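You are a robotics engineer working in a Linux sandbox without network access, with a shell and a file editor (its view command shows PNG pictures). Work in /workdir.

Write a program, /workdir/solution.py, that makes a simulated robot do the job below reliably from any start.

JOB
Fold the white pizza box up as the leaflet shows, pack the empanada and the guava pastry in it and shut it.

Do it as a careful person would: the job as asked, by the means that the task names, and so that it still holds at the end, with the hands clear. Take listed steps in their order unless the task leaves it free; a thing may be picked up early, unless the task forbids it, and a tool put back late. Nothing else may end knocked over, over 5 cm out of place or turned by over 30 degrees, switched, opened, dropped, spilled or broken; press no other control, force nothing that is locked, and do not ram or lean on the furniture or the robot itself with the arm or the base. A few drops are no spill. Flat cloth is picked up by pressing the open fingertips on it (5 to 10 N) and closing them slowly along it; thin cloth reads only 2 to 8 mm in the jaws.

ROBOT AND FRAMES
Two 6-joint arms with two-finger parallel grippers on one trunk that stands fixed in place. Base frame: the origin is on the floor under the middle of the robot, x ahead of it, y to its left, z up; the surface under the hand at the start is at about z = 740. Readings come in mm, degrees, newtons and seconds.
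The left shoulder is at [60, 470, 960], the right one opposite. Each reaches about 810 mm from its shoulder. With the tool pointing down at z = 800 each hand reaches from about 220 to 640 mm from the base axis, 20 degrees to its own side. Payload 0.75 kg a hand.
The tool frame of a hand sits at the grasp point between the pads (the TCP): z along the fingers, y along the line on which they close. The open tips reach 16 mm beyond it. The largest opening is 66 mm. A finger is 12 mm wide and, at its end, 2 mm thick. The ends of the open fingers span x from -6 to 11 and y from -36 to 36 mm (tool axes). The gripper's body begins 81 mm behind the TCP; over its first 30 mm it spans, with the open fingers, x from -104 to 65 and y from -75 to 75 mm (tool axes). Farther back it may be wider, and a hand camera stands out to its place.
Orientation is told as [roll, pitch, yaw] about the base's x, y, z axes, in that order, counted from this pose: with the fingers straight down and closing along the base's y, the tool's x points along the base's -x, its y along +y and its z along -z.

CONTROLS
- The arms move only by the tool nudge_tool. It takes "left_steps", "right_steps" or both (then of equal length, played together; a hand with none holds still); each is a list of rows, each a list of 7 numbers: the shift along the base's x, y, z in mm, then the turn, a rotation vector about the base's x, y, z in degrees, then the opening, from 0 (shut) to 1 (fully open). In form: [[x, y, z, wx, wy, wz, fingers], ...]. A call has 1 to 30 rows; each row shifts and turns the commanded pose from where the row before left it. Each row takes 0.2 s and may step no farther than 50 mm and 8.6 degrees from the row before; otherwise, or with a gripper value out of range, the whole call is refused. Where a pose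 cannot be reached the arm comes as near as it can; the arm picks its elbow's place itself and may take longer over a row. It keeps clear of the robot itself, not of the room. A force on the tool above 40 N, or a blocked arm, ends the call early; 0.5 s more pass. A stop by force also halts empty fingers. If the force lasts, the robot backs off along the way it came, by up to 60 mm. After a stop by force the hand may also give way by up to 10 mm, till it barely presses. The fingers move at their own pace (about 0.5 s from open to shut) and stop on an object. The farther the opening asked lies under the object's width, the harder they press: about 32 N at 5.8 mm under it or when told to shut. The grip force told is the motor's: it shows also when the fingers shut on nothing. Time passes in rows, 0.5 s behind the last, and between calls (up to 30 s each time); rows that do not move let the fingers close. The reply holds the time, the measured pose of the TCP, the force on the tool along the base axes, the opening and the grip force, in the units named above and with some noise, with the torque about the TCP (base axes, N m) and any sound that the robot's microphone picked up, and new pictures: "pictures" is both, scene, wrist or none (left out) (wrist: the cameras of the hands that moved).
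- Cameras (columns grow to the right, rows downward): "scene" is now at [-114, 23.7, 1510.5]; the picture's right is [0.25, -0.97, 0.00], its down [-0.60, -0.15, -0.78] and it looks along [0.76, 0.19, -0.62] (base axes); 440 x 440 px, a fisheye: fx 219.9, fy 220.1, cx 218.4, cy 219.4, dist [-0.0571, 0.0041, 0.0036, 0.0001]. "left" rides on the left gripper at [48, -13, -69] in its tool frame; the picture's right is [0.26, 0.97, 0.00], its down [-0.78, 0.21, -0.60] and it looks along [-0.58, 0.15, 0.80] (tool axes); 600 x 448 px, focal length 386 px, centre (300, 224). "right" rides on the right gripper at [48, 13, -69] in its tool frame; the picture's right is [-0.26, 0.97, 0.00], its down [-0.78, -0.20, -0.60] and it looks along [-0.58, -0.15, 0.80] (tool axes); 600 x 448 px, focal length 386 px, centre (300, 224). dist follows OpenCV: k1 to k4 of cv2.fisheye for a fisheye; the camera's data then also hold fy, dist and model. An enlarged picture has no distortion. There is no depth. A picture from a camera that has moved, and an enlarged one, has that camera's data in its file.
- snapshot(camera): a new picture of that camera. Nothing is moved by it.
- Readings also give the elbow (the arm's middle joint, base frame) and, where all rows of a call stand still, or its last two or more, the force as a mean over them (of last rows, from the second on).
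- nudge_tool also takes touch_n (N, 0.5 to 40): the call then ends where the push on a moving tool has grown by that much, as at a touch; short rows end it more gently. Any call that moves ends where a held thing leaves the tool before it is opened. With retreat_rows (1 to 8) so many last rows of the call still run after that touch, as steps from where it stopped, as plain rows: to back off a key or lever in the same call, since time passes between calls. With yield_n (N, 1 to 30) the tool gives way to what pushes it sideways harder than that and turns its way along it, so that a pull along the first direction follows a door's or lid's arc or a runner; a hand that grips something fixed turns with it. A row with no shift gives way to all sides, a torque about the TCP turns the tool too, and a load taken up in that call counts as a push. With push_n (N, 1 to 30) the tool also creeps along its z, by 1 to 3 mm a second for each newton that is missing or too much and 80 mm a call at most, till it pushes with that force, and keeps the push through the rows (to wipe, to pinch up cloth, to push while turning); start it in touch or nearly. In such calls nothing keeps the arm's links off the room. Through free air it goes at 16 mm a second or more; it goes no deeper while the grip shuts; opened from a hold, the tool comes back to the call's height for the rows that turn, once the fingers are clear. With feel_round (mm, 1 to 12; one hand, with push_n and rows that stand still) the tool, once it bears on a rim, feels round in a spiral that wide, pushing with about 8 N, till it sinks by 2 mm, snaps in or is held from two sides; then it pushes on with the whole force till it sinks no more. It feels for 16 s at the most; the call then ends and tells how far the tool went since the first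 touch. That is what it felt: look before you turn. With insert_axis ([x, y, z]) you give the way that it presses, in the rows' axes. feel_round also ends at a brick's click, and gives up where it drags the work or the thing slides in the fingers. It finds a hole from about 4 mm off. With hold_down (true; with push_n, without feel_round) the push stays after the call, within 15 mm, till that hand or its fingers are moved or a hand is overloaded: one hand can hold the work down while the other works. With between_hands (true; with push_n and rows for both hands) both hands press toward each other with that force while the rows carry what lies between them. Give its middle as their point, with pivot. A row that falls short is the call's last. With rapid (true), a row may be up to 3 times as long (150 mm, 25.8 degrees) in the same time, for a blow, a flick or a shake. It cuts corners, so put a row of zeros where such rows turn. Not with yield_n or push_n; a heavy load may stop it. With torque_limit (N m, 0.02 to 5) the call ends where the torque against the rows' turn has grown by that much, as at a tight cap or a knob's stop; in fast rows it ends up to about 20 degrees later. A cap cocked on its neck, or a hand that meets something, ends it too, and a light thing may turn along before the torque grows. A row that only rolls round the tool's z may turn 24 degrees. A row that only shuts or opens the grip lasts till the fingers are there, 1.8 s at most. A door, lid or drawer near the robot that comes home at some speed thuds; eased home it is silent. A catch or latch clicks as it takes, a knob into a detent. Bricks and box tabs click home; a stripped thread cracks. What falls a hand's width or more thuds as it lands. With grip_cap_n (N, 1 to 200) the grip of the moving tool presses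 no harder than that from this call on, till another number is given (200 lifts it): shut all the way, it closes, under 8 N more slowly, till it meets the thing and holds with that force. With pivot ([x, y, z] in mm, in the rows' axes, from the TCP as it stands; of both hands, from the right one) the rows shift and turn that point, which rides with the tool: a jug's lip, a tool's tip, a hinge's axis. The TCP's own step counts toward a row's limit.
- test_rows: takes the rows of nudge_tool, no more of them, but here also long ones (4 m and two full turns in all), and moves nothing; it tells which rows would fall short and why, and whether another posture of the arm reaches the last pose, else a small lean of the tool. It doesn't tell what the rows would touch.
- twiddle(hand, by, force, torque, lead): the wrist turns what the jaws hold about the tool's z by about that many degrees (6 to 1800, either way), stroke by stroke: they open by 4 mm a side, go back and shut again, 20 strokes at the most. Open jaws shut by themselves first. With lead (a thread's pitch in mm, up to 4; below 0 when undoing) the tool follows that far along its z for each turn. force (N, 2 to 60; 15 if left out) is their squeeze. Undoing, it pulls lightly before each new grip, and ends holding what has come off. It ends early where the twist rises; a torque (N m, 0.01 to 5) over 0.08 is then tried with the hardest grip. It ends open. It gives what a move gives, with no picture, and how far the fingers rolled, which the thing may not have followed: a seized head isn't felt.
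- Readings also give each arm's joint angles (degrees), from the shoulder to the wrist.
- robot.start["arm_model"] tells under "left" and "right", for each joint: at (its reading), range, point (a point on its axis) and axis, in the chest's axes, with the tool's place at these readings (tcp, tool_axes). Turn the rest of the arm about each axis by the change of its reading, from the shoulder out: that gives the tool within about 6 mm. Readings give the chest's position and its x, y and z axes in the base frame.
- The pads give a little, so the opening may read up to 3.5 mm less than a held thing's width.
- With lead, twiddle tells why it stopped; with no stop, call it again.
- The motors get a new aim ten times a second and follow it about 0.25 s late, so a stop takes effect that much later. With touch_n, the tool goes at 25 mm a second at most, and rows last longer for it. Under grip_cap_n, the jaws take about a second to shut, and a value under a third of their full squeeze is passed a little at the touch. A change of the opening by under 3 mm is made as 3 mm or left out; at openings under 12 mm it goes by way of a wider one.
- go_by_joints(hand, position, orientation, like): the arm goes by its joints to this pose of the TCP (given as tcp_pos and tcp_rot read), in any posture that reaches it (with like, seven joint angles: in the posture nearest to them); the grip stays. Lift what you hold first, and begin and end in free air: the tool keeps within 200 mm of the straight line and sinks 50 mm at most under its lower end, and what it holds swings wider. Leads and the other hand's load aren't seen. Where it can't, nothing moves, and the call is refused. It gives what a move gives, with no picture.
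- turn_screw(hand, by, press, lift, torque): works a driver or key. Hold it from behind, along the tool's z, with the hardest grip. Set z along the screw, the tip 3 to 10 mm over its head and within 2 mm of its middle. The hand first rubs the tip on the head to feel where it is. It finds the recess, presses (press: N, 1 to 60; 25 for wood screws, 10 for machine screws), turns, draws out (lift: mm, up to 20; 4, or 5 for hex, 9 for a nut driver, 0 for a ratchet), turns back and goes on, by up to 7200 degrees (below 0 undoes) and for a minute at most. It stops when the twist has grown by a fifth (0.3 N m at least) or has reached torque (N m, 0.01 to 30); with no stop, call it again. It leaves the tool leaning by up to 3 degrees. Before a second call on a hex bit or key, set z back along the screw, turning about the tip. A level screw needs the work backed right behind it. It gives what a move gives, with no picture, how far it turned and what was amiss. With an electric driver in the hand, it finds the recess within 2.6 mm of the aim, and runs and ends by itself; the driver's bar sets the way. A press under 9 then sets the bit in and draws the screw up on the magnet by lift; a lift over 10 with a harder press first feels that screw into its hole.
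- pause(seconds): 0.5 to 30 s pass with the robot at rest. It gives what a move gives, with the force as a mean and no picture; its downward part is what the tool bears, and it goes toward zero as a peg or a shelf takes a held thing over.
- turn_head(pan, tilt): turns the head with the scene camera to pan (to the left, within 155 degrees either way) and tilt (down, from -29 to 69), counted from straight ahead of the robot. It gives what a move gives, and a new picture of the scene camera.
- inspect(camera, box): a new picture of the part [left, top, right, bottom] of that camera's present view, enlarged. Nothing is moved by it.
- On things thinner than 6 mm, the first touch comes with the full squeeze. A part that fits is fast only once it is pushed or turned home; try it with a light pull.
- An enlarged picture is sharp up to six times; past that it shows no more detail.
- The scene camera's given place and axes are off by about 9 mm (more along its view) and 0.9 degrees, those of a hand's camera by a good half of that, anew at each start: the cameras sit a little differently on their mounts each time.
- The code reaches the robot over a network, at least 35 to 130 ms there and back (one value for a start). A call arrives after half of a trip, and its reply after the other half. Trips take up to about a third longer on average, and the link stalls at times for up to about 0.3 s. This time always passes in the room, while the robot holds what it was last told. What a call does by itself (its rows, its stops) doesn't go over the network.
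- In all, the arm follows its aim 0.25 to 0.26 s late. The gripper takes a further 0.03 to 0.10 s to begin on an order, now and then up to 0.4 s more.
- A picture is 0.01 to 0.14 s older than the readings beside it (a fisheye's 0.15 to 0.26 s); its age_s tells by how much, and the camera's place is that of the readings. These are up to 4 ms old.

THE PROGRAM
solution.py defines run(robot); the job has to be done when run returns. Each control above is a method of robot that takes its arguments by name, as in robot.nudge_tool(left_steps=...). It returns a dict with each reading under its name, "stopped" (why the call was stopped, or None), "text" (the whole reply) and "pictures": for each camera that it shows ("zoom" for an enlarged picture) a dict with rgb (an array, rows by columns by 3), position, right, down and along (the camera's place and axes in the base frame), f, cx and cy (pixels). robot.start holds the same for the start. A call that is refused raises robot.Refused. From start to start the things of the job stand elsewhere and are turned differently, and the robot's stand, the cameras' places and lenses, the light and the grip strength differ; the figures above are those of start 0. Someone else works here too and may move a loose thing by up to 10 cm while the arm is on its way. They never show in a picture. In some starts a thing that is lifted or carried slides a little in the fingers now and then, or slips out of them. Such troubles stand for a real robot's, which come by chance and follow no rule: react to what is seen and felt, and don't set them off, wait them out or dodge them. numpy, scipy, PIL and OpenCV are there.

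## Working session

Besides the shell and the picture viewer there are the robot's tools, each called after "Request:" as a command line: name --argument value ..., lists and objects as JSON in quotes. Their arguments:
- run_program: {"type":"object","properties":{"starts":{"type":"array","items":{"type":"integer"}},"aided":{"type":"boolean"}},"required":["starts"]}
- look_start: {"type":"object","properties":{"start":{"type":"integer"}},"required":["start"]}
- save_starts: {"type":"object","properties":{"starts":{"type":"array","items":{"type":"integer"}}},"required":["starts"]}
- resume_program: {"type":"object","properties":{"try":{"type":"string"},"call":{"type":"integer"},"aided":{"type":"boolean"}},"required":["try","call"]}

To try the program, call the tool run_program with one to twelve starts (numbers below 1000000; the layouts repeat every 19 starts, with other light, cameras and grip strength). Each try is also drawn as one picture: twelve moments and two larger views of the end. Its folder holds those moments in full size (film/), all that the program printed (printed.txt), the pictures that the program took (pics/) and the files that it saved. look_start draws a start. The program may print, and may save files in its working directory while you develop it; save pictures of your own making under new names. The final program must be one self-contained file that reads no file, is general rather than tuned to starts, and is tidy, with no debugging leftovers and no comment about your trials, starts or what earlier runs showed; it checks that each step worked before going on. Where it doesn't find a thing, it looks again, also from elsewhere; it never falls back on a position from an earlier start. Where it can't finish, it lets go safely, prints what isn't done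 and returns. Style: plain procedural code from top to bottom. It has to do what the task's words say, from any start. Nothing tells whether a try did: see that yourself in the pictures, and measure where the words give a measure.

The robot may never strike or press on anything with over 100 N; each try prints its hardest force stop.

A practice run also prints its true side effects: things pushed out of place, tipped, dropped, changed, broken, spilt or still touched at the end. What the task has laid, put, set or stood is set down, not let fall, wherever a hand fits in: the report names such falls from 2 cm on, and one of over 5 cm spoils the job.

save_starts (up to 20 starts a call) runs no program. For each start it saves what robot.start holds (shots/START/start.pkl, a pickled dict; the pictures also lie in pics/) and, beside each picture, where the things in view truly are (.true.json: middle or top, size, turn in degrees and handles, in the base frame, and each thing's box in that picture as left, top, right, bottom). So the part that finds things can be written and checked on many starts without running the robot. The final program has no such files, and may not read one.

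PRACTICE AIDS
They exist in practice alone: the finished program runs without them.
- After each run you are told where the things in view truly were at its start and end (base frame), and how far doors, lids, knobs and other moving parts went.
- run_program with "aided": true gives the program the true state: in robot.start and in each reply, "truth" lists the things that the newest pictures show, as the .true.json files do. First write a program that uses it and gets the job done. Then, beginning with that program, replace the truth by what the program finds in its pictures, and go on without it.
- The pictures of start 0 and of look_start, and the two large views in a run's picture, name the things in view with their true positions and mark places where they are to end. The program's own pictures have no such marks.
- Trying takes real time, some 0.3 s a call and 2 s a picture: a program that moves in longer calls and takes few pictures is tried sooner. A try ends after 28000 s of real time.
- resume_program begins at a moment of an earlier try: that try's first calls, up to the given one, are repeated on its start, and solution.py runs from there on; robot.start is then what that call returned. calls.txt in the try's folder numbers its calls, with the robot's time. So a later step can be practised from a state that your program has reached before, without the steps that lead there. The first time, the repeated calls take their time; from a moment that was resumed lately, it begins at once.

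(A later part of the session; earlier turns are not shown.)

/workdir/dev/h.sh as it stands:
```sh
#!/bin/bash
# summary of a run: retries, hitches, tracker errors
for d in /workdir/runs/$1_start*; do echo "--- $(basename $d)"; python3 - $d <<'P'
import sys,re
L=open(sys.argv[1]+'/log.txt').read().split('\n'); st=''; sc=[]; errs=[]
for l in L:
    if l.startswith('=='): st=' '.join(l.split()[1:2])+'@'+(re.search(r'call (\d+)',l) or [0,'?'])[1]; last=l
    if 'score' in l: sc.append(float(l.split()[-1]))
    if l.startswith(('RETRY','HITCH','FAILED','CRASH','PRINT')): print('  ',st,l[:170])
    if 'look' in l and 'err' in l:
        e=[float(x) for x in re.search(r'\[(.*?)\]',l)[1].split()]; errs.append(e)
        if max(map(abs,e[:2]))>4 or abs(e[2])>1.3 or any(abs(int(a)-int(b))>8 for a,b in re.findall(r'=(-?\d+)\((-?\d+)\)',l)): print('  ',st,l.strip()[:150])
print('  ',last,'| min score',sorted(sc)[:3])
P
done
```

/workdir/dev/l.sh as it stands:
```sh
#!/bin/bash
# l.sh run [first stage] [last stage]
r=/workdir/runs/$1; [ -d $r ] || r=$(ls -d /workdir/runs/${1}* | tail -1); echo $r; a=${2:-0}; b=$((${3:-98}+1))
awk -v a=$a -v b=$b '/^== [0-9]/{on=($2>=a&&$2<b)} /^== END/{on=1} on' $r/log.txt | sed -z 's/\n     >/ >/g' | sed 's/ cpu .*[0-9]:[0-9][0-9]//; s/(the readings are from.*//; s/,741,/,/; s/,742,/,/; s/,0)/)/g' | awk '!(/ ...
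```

```bash
cd /workdir; dev/h.sh 095; dev/l.sh 095_start109 1 2; ls runs/095_start109 runs/095_start109/film
```

```text
--- 095_start102
   2@40 RETRY fold the near side wall
   3@80 look look_again:2 err [-1.  -0.1  0.3] RBE=-0(-6) LFE=2(-14)
   17@275 HITCH pack the empanada pack:23 stopped in row 5 (right hand): the held thing left the tool; the commanded pose is now the measured one
   17@275 RETRY pack the empanada
   19@321 look shut_lid:26 err [1.1 4.6 0.2] BW=93(87) LID=50(56)
   == END call 341 t 741.70 05:04:57 | min score [0.17, 0.19, 0.2]
--- 095_start104
   12@199 RETRY loosen the lid
   == END call 307 t 675.20 05:02:12 | min score [0.22, 0.24, 0.25]
--- 095_start109
   2@45 HITCH fold the near side wall slide:11 the box is not to be seen
   2@45 RETRY fold the near side wall
   2@45 HITCH fold the near side wall let_go:9 the box is not to be seen
   2@45 RETRY fold the near side wall
   2@45 HITCH fold the near side wall let_go:9 the box is not to be seen
   2@45 FAILED fold the near side wall
   == 2 fold the near side wall call 45 t 96.30 cpu 6.81 04:40:38 | min score [-0.04, -0.03, 0.0]
/workdir/runs/095_start109
== 1 fold the far side wall call 24 t 46.00
26 slide:9 l 1,131,4 e 1,1,1 F 2,-3,17 w0/20
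26 slide:9 r -1,-130,4 e -1,-0,1 F -1,-3,18 w0/19
27 drag:9 l 1,132,4 e 0,1,0 F 9,-5,0 w0/20
27 drag:9 r 0,-131,4 e 1,-0,0 F 10,8,3 w0/19 > box=(338,172,1)
28 drag:12 l -5,133,4 e 0,2,0 F 10,-4,-1 w0/20
28 drag:12 r -7,-130,4 e 2,-1,0 F 10,8,2 w0/19 > box=(332,173,1)
29 drag:13 l -4,133,4 e -5,2,-0 F -12,7,16 w0/20
29 drag:13 r -6,-129,4 e -5,1,0 F -11,-12,15 w0/19
30 slide:11 l 4,326,184 e 0,-0,3 F -0,-0,-7 w0/19
30 slide:11 r -6,-539,155 e 0,1,1 F 9,4,-1 w0/19 > box=(334,172,1)
   look slide:11 err [ 0.3 -1.1  0.2]
32 pin:4 r 6,-49,4 e 1,-1,1 F -0,0,27 w0/19 > box=(335,174,1)
   look look_again:2 err [-0.3 -1.3  0.3]
34 touch_down:2 l 134,8,17 e -4,0,-3 F -2,2,4 w66/0
35 touch_down:5 l 138,7,2 e -0,-1,1 F -5,4,11 w65/0
36 scoop:4 l 128,13,1 e 5,5,-0 F 28,-6,-3 w66/0
36 scoop:4 r 4,-50,4 e -0,0,1 F -10,-6,30 w0/19 > box=(332,174,3)
37 scoop:6 l 120,14,26 e 5,6,2 F 21,-0,-4 w66/1 > RS=30
38 scoop:8 l 132,10,2 e -3,2,1 F -13,9,13 w65/0 > RS=10
39 scoop:10 l 124,9,3 e 2,1,1 F 22,-9,-3 w66/0
40 fold_wall:8 l 107,8,33 e -0,0,1 F 19,-8,-2 w66/0 > RS=52
41 fold_wall:13 l 51,7,27 e 2,-1,4 F 12,-5,8 w33/1
41 fold_wall:13 r 4,-49,4 e -1,1,1 F 2,3,27 w0/19 > RS=141 RBE=-12 RFE=-12 box=(330,175,4) > RS=143 RBE=-19 RFE=-19
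43 fold_wall:15 l 110,8,68 e -2,0,-2 F -2,1,-6 w33/0 > RS=84 RBE=-6 RFE=-6
44 fold_wall:16 l -17,271,177 e 0,-0,2 F 9,-3,-2 w33/0
44 fold_wall:16 r -17,-540,155 e 0,1,1 F 8,3,-1 w0/19 > box=(327,169,4)
   seen [326.1 167.1   4. ] LFE=4 RS=83 RBE=-5 RFE=-6
   look fold_wall:16 err [-0.4 -1.7  0.1]
== 2 fold the near side wall call 45 t 96.30
47 slide:9 l -1,131,4 e -1,1,1 F 1,-2,16 w0/20
47 slide:9 r 0,-130,4 e 0,-0,1 F 4,8,10 w0/19 > box=(328,171,4)
48 drag:9 l -4,129,5 e -3,-1,0 F -13,4,12 w0/19
48 drag:9 r -0,-128,4 e -1,2,-0 F -13,-10,12 w0/20 > WT=4 box=(422,172,2)
49 drag:12 l 5,128,5 e -3,-4,0 F -14,3,13 w0/20
49 drag:12 r 6,-128,4 e -1,3,-0 F -12,-7,9 w0/20 > box=(429,171,2)
50 drag:13 l 1,129,5 e 1,-2,0 F 11,-8,0 w0/20
50 drag:13 r 2,-129,4 e 1,1,-0 F 13,13,-0 w0/20 > box=(425,171,2)
51 slide:11 l -89,325,183 e 0,-1,1 F 8,-2,-2 w0/20
51 slide:11 r -98,-540,156 e 1,0,2 F 8,3,-3 w0/20 > BW=5 FW=5 LID=5 box=(326,-253,839,2,24) > box=(324,-256,840,1,24)
HITCH fold the near side wall slide:11 the box is not to be seen
68 let_go:8 r -100,-542,222 e 0,0,3 F 2,1,-5 w0/19 > FW=4 box=(325,-266,889,1,33)
69 let_go:9 r -99,-540,158 e 0,0,4 F 1,-1,4 w0/20 > box=(327,-253,841,1,24) > box=(326,-252,838,1,23)
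RETRY fold the near side wall > BW=-1 FW=-1 WT=0 LID=-0 box=(319,-259,746,1,13)
RETRY fold the near side wall
FAILED fold the near side wall
runs/095_start109:
calls.txt
film
film.png
left_020.pkl
left_021.pkl
left_022.pkl
log.txt
pics
printed.txt
right_020.pkl
right_021.pkl
right_022.pkl
solution.py
st_0.pkl
st_24.pkl
st_45.pkl
zoom_004.pkl
zoom_005.pkl
zoom_011.pkl
zoom_017.pkl
zoom_019.pkl
zoom_024.pkl
zoom_025.pkl
zoom_031.pkl
zoom_033.pkl
zoom_045.pkl
zoom_046.pkl
zoom_052.pkl
zoom_053.pkl
zoom_054.pkl
zoom_056.pkl
zoom_058.pkl
zoom_060.pkl
zoom_062.pkl
zoom_071.pkl
zoom_072.pkl
zoom_073.pkl
zoom_075.pkl
zoom_077.pkl
zoom_079.pkl
zoom_081.pkl
zoom_090.pkl
zoom_091.pkl
zoom_092.pkl
zoom_094.pkl
zoom_096.pkl
zoom_098.pkl
zoom_100.pkl

runs/095_start109/film:
00_0s.png
01_16s.png
02_36s.png
03_58s.png
04_76s.png
05_96s.png
06_132s.png
07_169s.png
08_201s.png
09_242s.png
10_287s.png
11_316s.png
```

```bash
cd /workdir/src; wc -l *.py; cat a_base.py
```

```text
   194 a_base.py
    45 b_food.py
    34 b_model.py
   182 c_cam.py
   118 d_track.py
    94 dry.py
   497 e_job.py
     2 ed.py
    88 final.py
     8 t_1.py
    14 t_2.py
    12 t_3.py
    20 t_4.py
     7 t_5.py
    23 t_food.py
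     5 t_lib.py
    21 t_margin.py
    10 t_show.py
    47 t_track.py
   102 z_dev.py
  1523 total
"""Folds a pizza box from its flat blank, packs an empanada and a guava pastry in it and shuts it.

Lengths are in mm, angles in degrees, forces in N. Places on the box are (u, v, z): from the middle of its
floor, u runs away from the robot, v toward the lid and z up from the table.
"""
from collections import namedtuple
from types import SimpleNamespace
import cv2
import numpy as np
from scipy.ndimage import map_coordinates
from scipy.optimize import least_squares
from scipy.spatial.transform import Rotation
'# What the program has learnt so far: the arms, the cameras, the place of the box and its folds.'
S=SimpleNamespace()
class Hitch(Exception):
    """A move was stopped, or something is not as the step needs it."""
'## Geometry and the arms'
TABLE=740.
CARD=2.9
SIDE={'left':-1.,'right':1.}
DOWN=np.diag([-1.,1,-1])
NONE=np.zeros(3)
JOINT_RANGE=np.array([[-174,-103,14,-174,-104,-174],[174,69.6,177,174,125.5,174]])
JOINT_STIFFNESS=np.array([170,210,450,75,190,17])*1e3
def turn(vector): return Rotation.from_rotvec(np.array(vector,float),degrees=True).as_matrix()
def turn_vector(matrix): return Rotation.from_matrix(matrix).as_rotvec(degrees=True)
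def cos_sin(angle): return np.cos(np.radians(angle)),np.sin(np.radians(angle))
def rx(angle):
    c,s=cos_sin(angle); return np.array([[1,0,0],[0,c,-s],[0,s,c]])
def ry(angle):
    c,s=cos_sin(angle); return np.array([[c,0,s],[0,1,0],[-s,0,c]])
def rz(angle):
    c,s=cos_sin(angle); return np.array([[c,-s,0],[s,c,0],[0,0,1]])
def bearing(x,y): return np.degrees(np.arctan2(y,x))
def shoulder(hand): return np.array([60,-470*SIDE[hand],960])
def chain(hand,q):
    """The points and axes of the six joints at the angles q, and the tool's place and axes."""
    s=SIDE[hand]; root=shoulder(hand)
    waist=rz(s*q[0]); upper=waist@ry(q[1]); elbow=root+upper@[60,0,300]
    fore=upper@ry(q[2]); wrist=elbow+300*fore[:,2]
    rolled=fore@rz(s*q[3]); tool=rolled@ry(q[4])@rz(s*q[5])
    axes=[s*waist[:,2],waist[:,1],waist[:,1],s*fore[:,2],rolled[:,1],s*tool[:,2]]
    return [root,root,elbow,wrist,wrist,wrist],axes,wrist+200*tool[:,2],tool
def forward(hand,q): return chain(hand,q)[2:]
def jacobian(hand,q):
    points,axes,p,_=chain(hand,q)
    return np.vstack([np.cross(axes,p-np.array(points)).T,np.transpose(axes)])
def inverse(hand,p,R):
    """The joint angles for a pose of the tool, elbow up."""
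    s=SIDE[hand]; wrist=p-200*R[:,2]-shoulder(hand)
    span=min(np.linalg.norm(wrist),605.9); upper=np.hypot(60,300); crook=bearing(300,60)
    q1=bearing(*wrist[:2])
    q2=bearing(wrist[2],np.hypot(*wrist[:2]))-np.degrees(np.arccos((upper**2+span**2-300**2)/(2*upper*span)))-crook
    q3=180+crook-np.degrees(np.arccos((upper**2+300**2-span**2)/(600*upper)))
    M=(rz(q1)@ry(q2+q3)).T@R
    return np.array([s*q1,q2,q3,s*bearing(M[0,2],M[1,2]),np.degrees(np.arccos(np.clip(M[2,2],-1,1))),s*bearing(-M[2,0],M[2,1])])
def reach(hand,p,R):
    """How far the wrist is from the shoulder; the arm is stretched out at 606."""
    return np.linalg.norm(p-200*R[:,2]-shoulder(hand))
def trail(hand,q,heading):
    """By how much each joint stays behind its command, from weight and from friction against its heading."""
    lever=jacobian(hand,q)[2]
    sag=lever*[0,.00165,.0012,.002,.002,0]-[0,.5,0,0,0,0]
    return sag+(abs(lever)*[0,.0011,0,0,0,0]+[.18,.63,.42,.25,.3,.22])*heading
'## Moving'
'# A pose of the TCP, the opening, the force to press with, and the point of the tool that goes straight there.'
Goal=namedtuple('Goal','p R grip push point')
def read_pose(reply,hand):
    angles=Rotation.from_euler('xyz',reply[hand+'_tcp_rot'],degrees=True)
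    return np.array(reply[hand+'_tcp_pos'],float),angles.as_matrix()@DOWN
def call(name,**arguments):
    """Uses a control of the robot and notes its readings."""
    try: reply=getattr(S.robot,name)(**arguments)
    except S.robot.Refused as refusal: raise Hitch(f'{name} was refused: {refusal}')
    if 'left_tcp_pos' in reply:
        S.reply=reply
        for hand,arm in S.arm.items(): arm.q=inverse(hand,*read_pose(reply,hand))
    return reply
def wait(seconds): call('pause',seconds=seconds)
def true_pose(hand): return forward(hand,S.arm[hand].q+S.arm[hand].offset)
def free(p,R,grip=1.): return Goal(np.array(p,float),R,grip,NONE,NONE)
def stay(hand):
    """Makes the pose that the arm has now its goal."""
    arm=S.arm[hand]; p,R=true_pose(hand)
    arm.goal=arm.goal._replace(p=p,R=R,push=NONE)
def begin(robot):
    S.robot,S.reply,S.arm=robot,robot.start,{}
    S.head=np.zeros(6); S.fold=dict.fromkeys(PANELS,0.); S.packed={}; S.found_x=0; S.view=None; S.calibrated=S.rolled=False
    for hand in SIDE:
        pose=read_pose(robot.start,hand)
        S.arm[hand]=SimpleNamespace(q=inverse(hand,*pose),offset=np.zeros(6),mount=np.zeros(6),heading=np.zeros(6),command=pose,goal=free(*pose))
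def jump(hand,p,R):
    """Goes by the joints through free air; after it the commanded pose is known exactly."""
    arm=S.arm[hand]; q=inverse(hand,np.array(p,float),R)-arm.offset; command=forward(hand,q)
    angles=Rotation.from_matrix(command[1]@DOWN).as_euler('xyz',degrees=True)
    call('go_by_joints',hand=hand,position=command[0].tolist(),orientation=angles.tolist(),like=np.insert(q,2,0).tolist())
    arm.command,arm.goal=command,free(p,R,arm.goal.grip)
def unwound(hand,way):
    """A way, with a goal put in halfway wherever the shortest turn would wind the last joint past its end."""
    goals=[S.arm[hand].goal]
    for b in way:
        a=goals[-1]; p=(a.p+b.p)/2; q=(inverse(hand,a.p,a.R)+inverse(hand,b.p,b.R))/2
        if abs(inverse(hand,p,turn(turn_vector(b.R@a.R.T)/2)@a.R)[5]-q[5])>90: goals.append(free(p,forward(hand,q)[1],a.grip))
        goals.append(b)
    return goals[1:]
def in_steps(ways,step,swing,least):
    """Cuts the hands' ways into equally many goals, at most `step` mm and `swing` degrees apart."""
    fine={hand:[S.arm[hand].goal] for hand in ways}
    for i in range(max(map(len,ways.values()))):
        legs={hand:(fine[hand][-1],way[min(i,len(way)-1)]) for hand,way in ways.items()}
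        lengths=[max(np.linalg.norm(b.p-a.p+(b.R-a.R)@b.point)/step,np.linalg.norm(turn_vector(b.R@a.R.T))/swing) for a,b in legs.values()]
        count=max(least,int(np.ceil(max(lengths)-1e-6)))
        for hand,(a,b) in legs.items():
            for f in np.arange(1,count+1)/count:
                R=turn(f*turn_vector(b.R@a.R.T))@a.R
                p=(a.p+a.R@b.point)*(1-f)+(b.p+b.R@b.point)*f-R@b.point
                fine[hand].append(b._replace(p=p,R=R,push=a.push*(1-f)+b.push*f))
    return {hand:goals[1:] for hand,goals in fine.items()}
def rows_for(hand,goals):
    """The rows that take a soft arm through the goals: they lead it by its offsets, its trail and its load."""
    arm=S.arm[hand]; rows=[]
    def strained(goal): return inverse(hand,goal.p+.2*goal.push,goal.R)
    before=strained(arm.goal) if arm.goal.push.any() else arm.q+arm.offset
    for goal in goals:
        q=inverse(hand,goal.p,goal.R); pressing=goal.push.any()
        load=np.degrees(jacobian(hand,q).T@np.r_[goal.push,np.cross(goal.R@goal.point,goal.push)]/JOINT_STIFFNESS)
        if pressing and np.linalg.norm(goal.p-arm.goal.p)<.01: arm.heading=np.clip(load/.3,-1,1)
        else: arm.heading=np.clip(arm.heading*(1 if pressing else .6)+(strained(goal)-before)/.12,-1,1)
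        before,arm.goal=strained(goal),goal
        p,R=forward(hand,np.clip(q+load-arm.offset+trail(hand,before,arm.heading),*JOINT_RANGE))
        shift,twist=p-arm.command[0],turn_vector(R@arm.command[1].T)
        share=1/max(1,np.linalg.norm(shift)/49.5,np.linalg.norm(twist)/8.5)
        rows.append([*(shift*share).tolist(),*(twist*share).tolist(),float(goal.grip)])
        arm.command=(arm.command[0]+shift*share,turn(twist*share)@arm.command[1])
    return rows
def go(left=None,right=None,step=25,swing=6,least=1,rest=0,loose=False,**options):
    """Moves one hand or both to a goal, or through a list of goals, and then rests for some rows.

    With `loose` the jaws only push the card about, so that it is no hitch when they lose it.
    """
    ways={hand:unwound(hand,way if isinstance(way,list) else [way]) for hand,way in(('left',left),('right',right)) if way}
    rows={hand:rows_for(hand,goals) for hand,goals in in_steps(ways,step,swing,least).items()}
    for steps in rows.values(): steps+=[[0,0,0,0,0,0,steps[-1][6]]]*rest
    for i in range(0,max(map(len,rows.values())),30):
        reply=call('nudge_tool',**{hand+'_steps':steps[i:i+30] for hand,steps in rows.items()},**options)
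        if reply['stopped'] or 'now the measured' in reply['text'] or 'out of reach' in reply['text']:
            ends={hand:arm.goal for hand,arm in S.arm.items()}
            for hand,arm in S.arm.items():
                stay(hand)
                if 'now the measured' in reply['text']: arm.command=forward(hand,arm.q+trail(hand,arm.q,0))
            if loose and 'left the tool' in str(reply['stopped']): return go(step=8,least=2,rest=rest,loose=True,**ends,**options)
            raise Hitch(reply['stopped'] or 'a pose was out of reach')
    return reply
def lag(hand):
    """By how much the tool is short of its goal."""
    goal=S.arm[hand].goal; p,R=true_pose(hand)
    return goal.p-p+(goal.R-R)@goal.point
def creep(hand,goals):
    """Takes a hand through goals one by one, making up for what it stays behind each."""
    lead=NONE; most=np.array([4,5,10])
    for goal in goals:
        go(step=7,loose=True,**{hand:goal._replace(p=goal.p+lead)})
        if np.linalg.norm(lag(hand))>13: raise Hitch('the card has jammed')
        lead=np.clip(.3*lead+.7*lag(hand),-most,most)
def hurry(**ways):
    """A move through free air."""
    return go(step=40,swing=7.8,**ways)
'## Goals on the box'
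def set_box(place):
    """Notes where the box is: x, y and yaw."""
    S.box=np.array(place,float); S.axes=rz(S.box[2])
def placed(place,points): return np.asarray(points,float)@rz(place[2]).T+[place[0],place[1],TABLE]
def on_box(*point): return placed(S.box,point)
def upright(lean,toward,roll):
    """Tool axes: turned by `roll` about the vertical, then the fingers leant toward a bearing."""
    return turn(rz(toward)@[0,-lean,0])@rz(roll)@DOWN
def aim(lean,toward,roll=0): return S.axes@upright(lean,toward,roll)
def tilted(u,v): return aim(np.hypot(u,v),bearing(u,v))
def at(point,R,grip=0,finger=0,push=NONE,depth=0):
    """The goal that has a fingertip (-1 or 1; 0 is between them), or what lies `depth` behind it, at a point."""
    tip=np.array([3.4,finger*33*grip,16.-depth])
    return Goal(on_box(*point)-R@tip,R,grip,S.axes@push,tip)
def tip(hand):
    """Where on the box the fingertip of the last goal has got to."""
    p,R=true_pose(hand); return S.axes.T@(p+R@S.arm[hand].goal.point-on_box(0,0,0))
def raised(hand,height):
    """The hand's goal, lifted until both fingertips are at least so high over the table."""
    goal=S.arm[hand].goal; low=min((goal.p+goal.R@[3.4,k*33*goal.grip,16])[2] for k in(-1,1))
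    return goal._replace(p=goal.p+[0,0,max(0,TABLE+height-low)],push=NONE)
def aside(hand,height=75):
    """The way up to a height and out of the head camera's view."""
    up=raised(hand,height); wrist=np.array([340,440,TABLE+max(390,height+216)] if hand=='left' else [330,-370,1110])
    R=up.R if hand=='left' else DOWN
    return [up,up._replace(p=wrist+200*R[:,2],R=R)]
```

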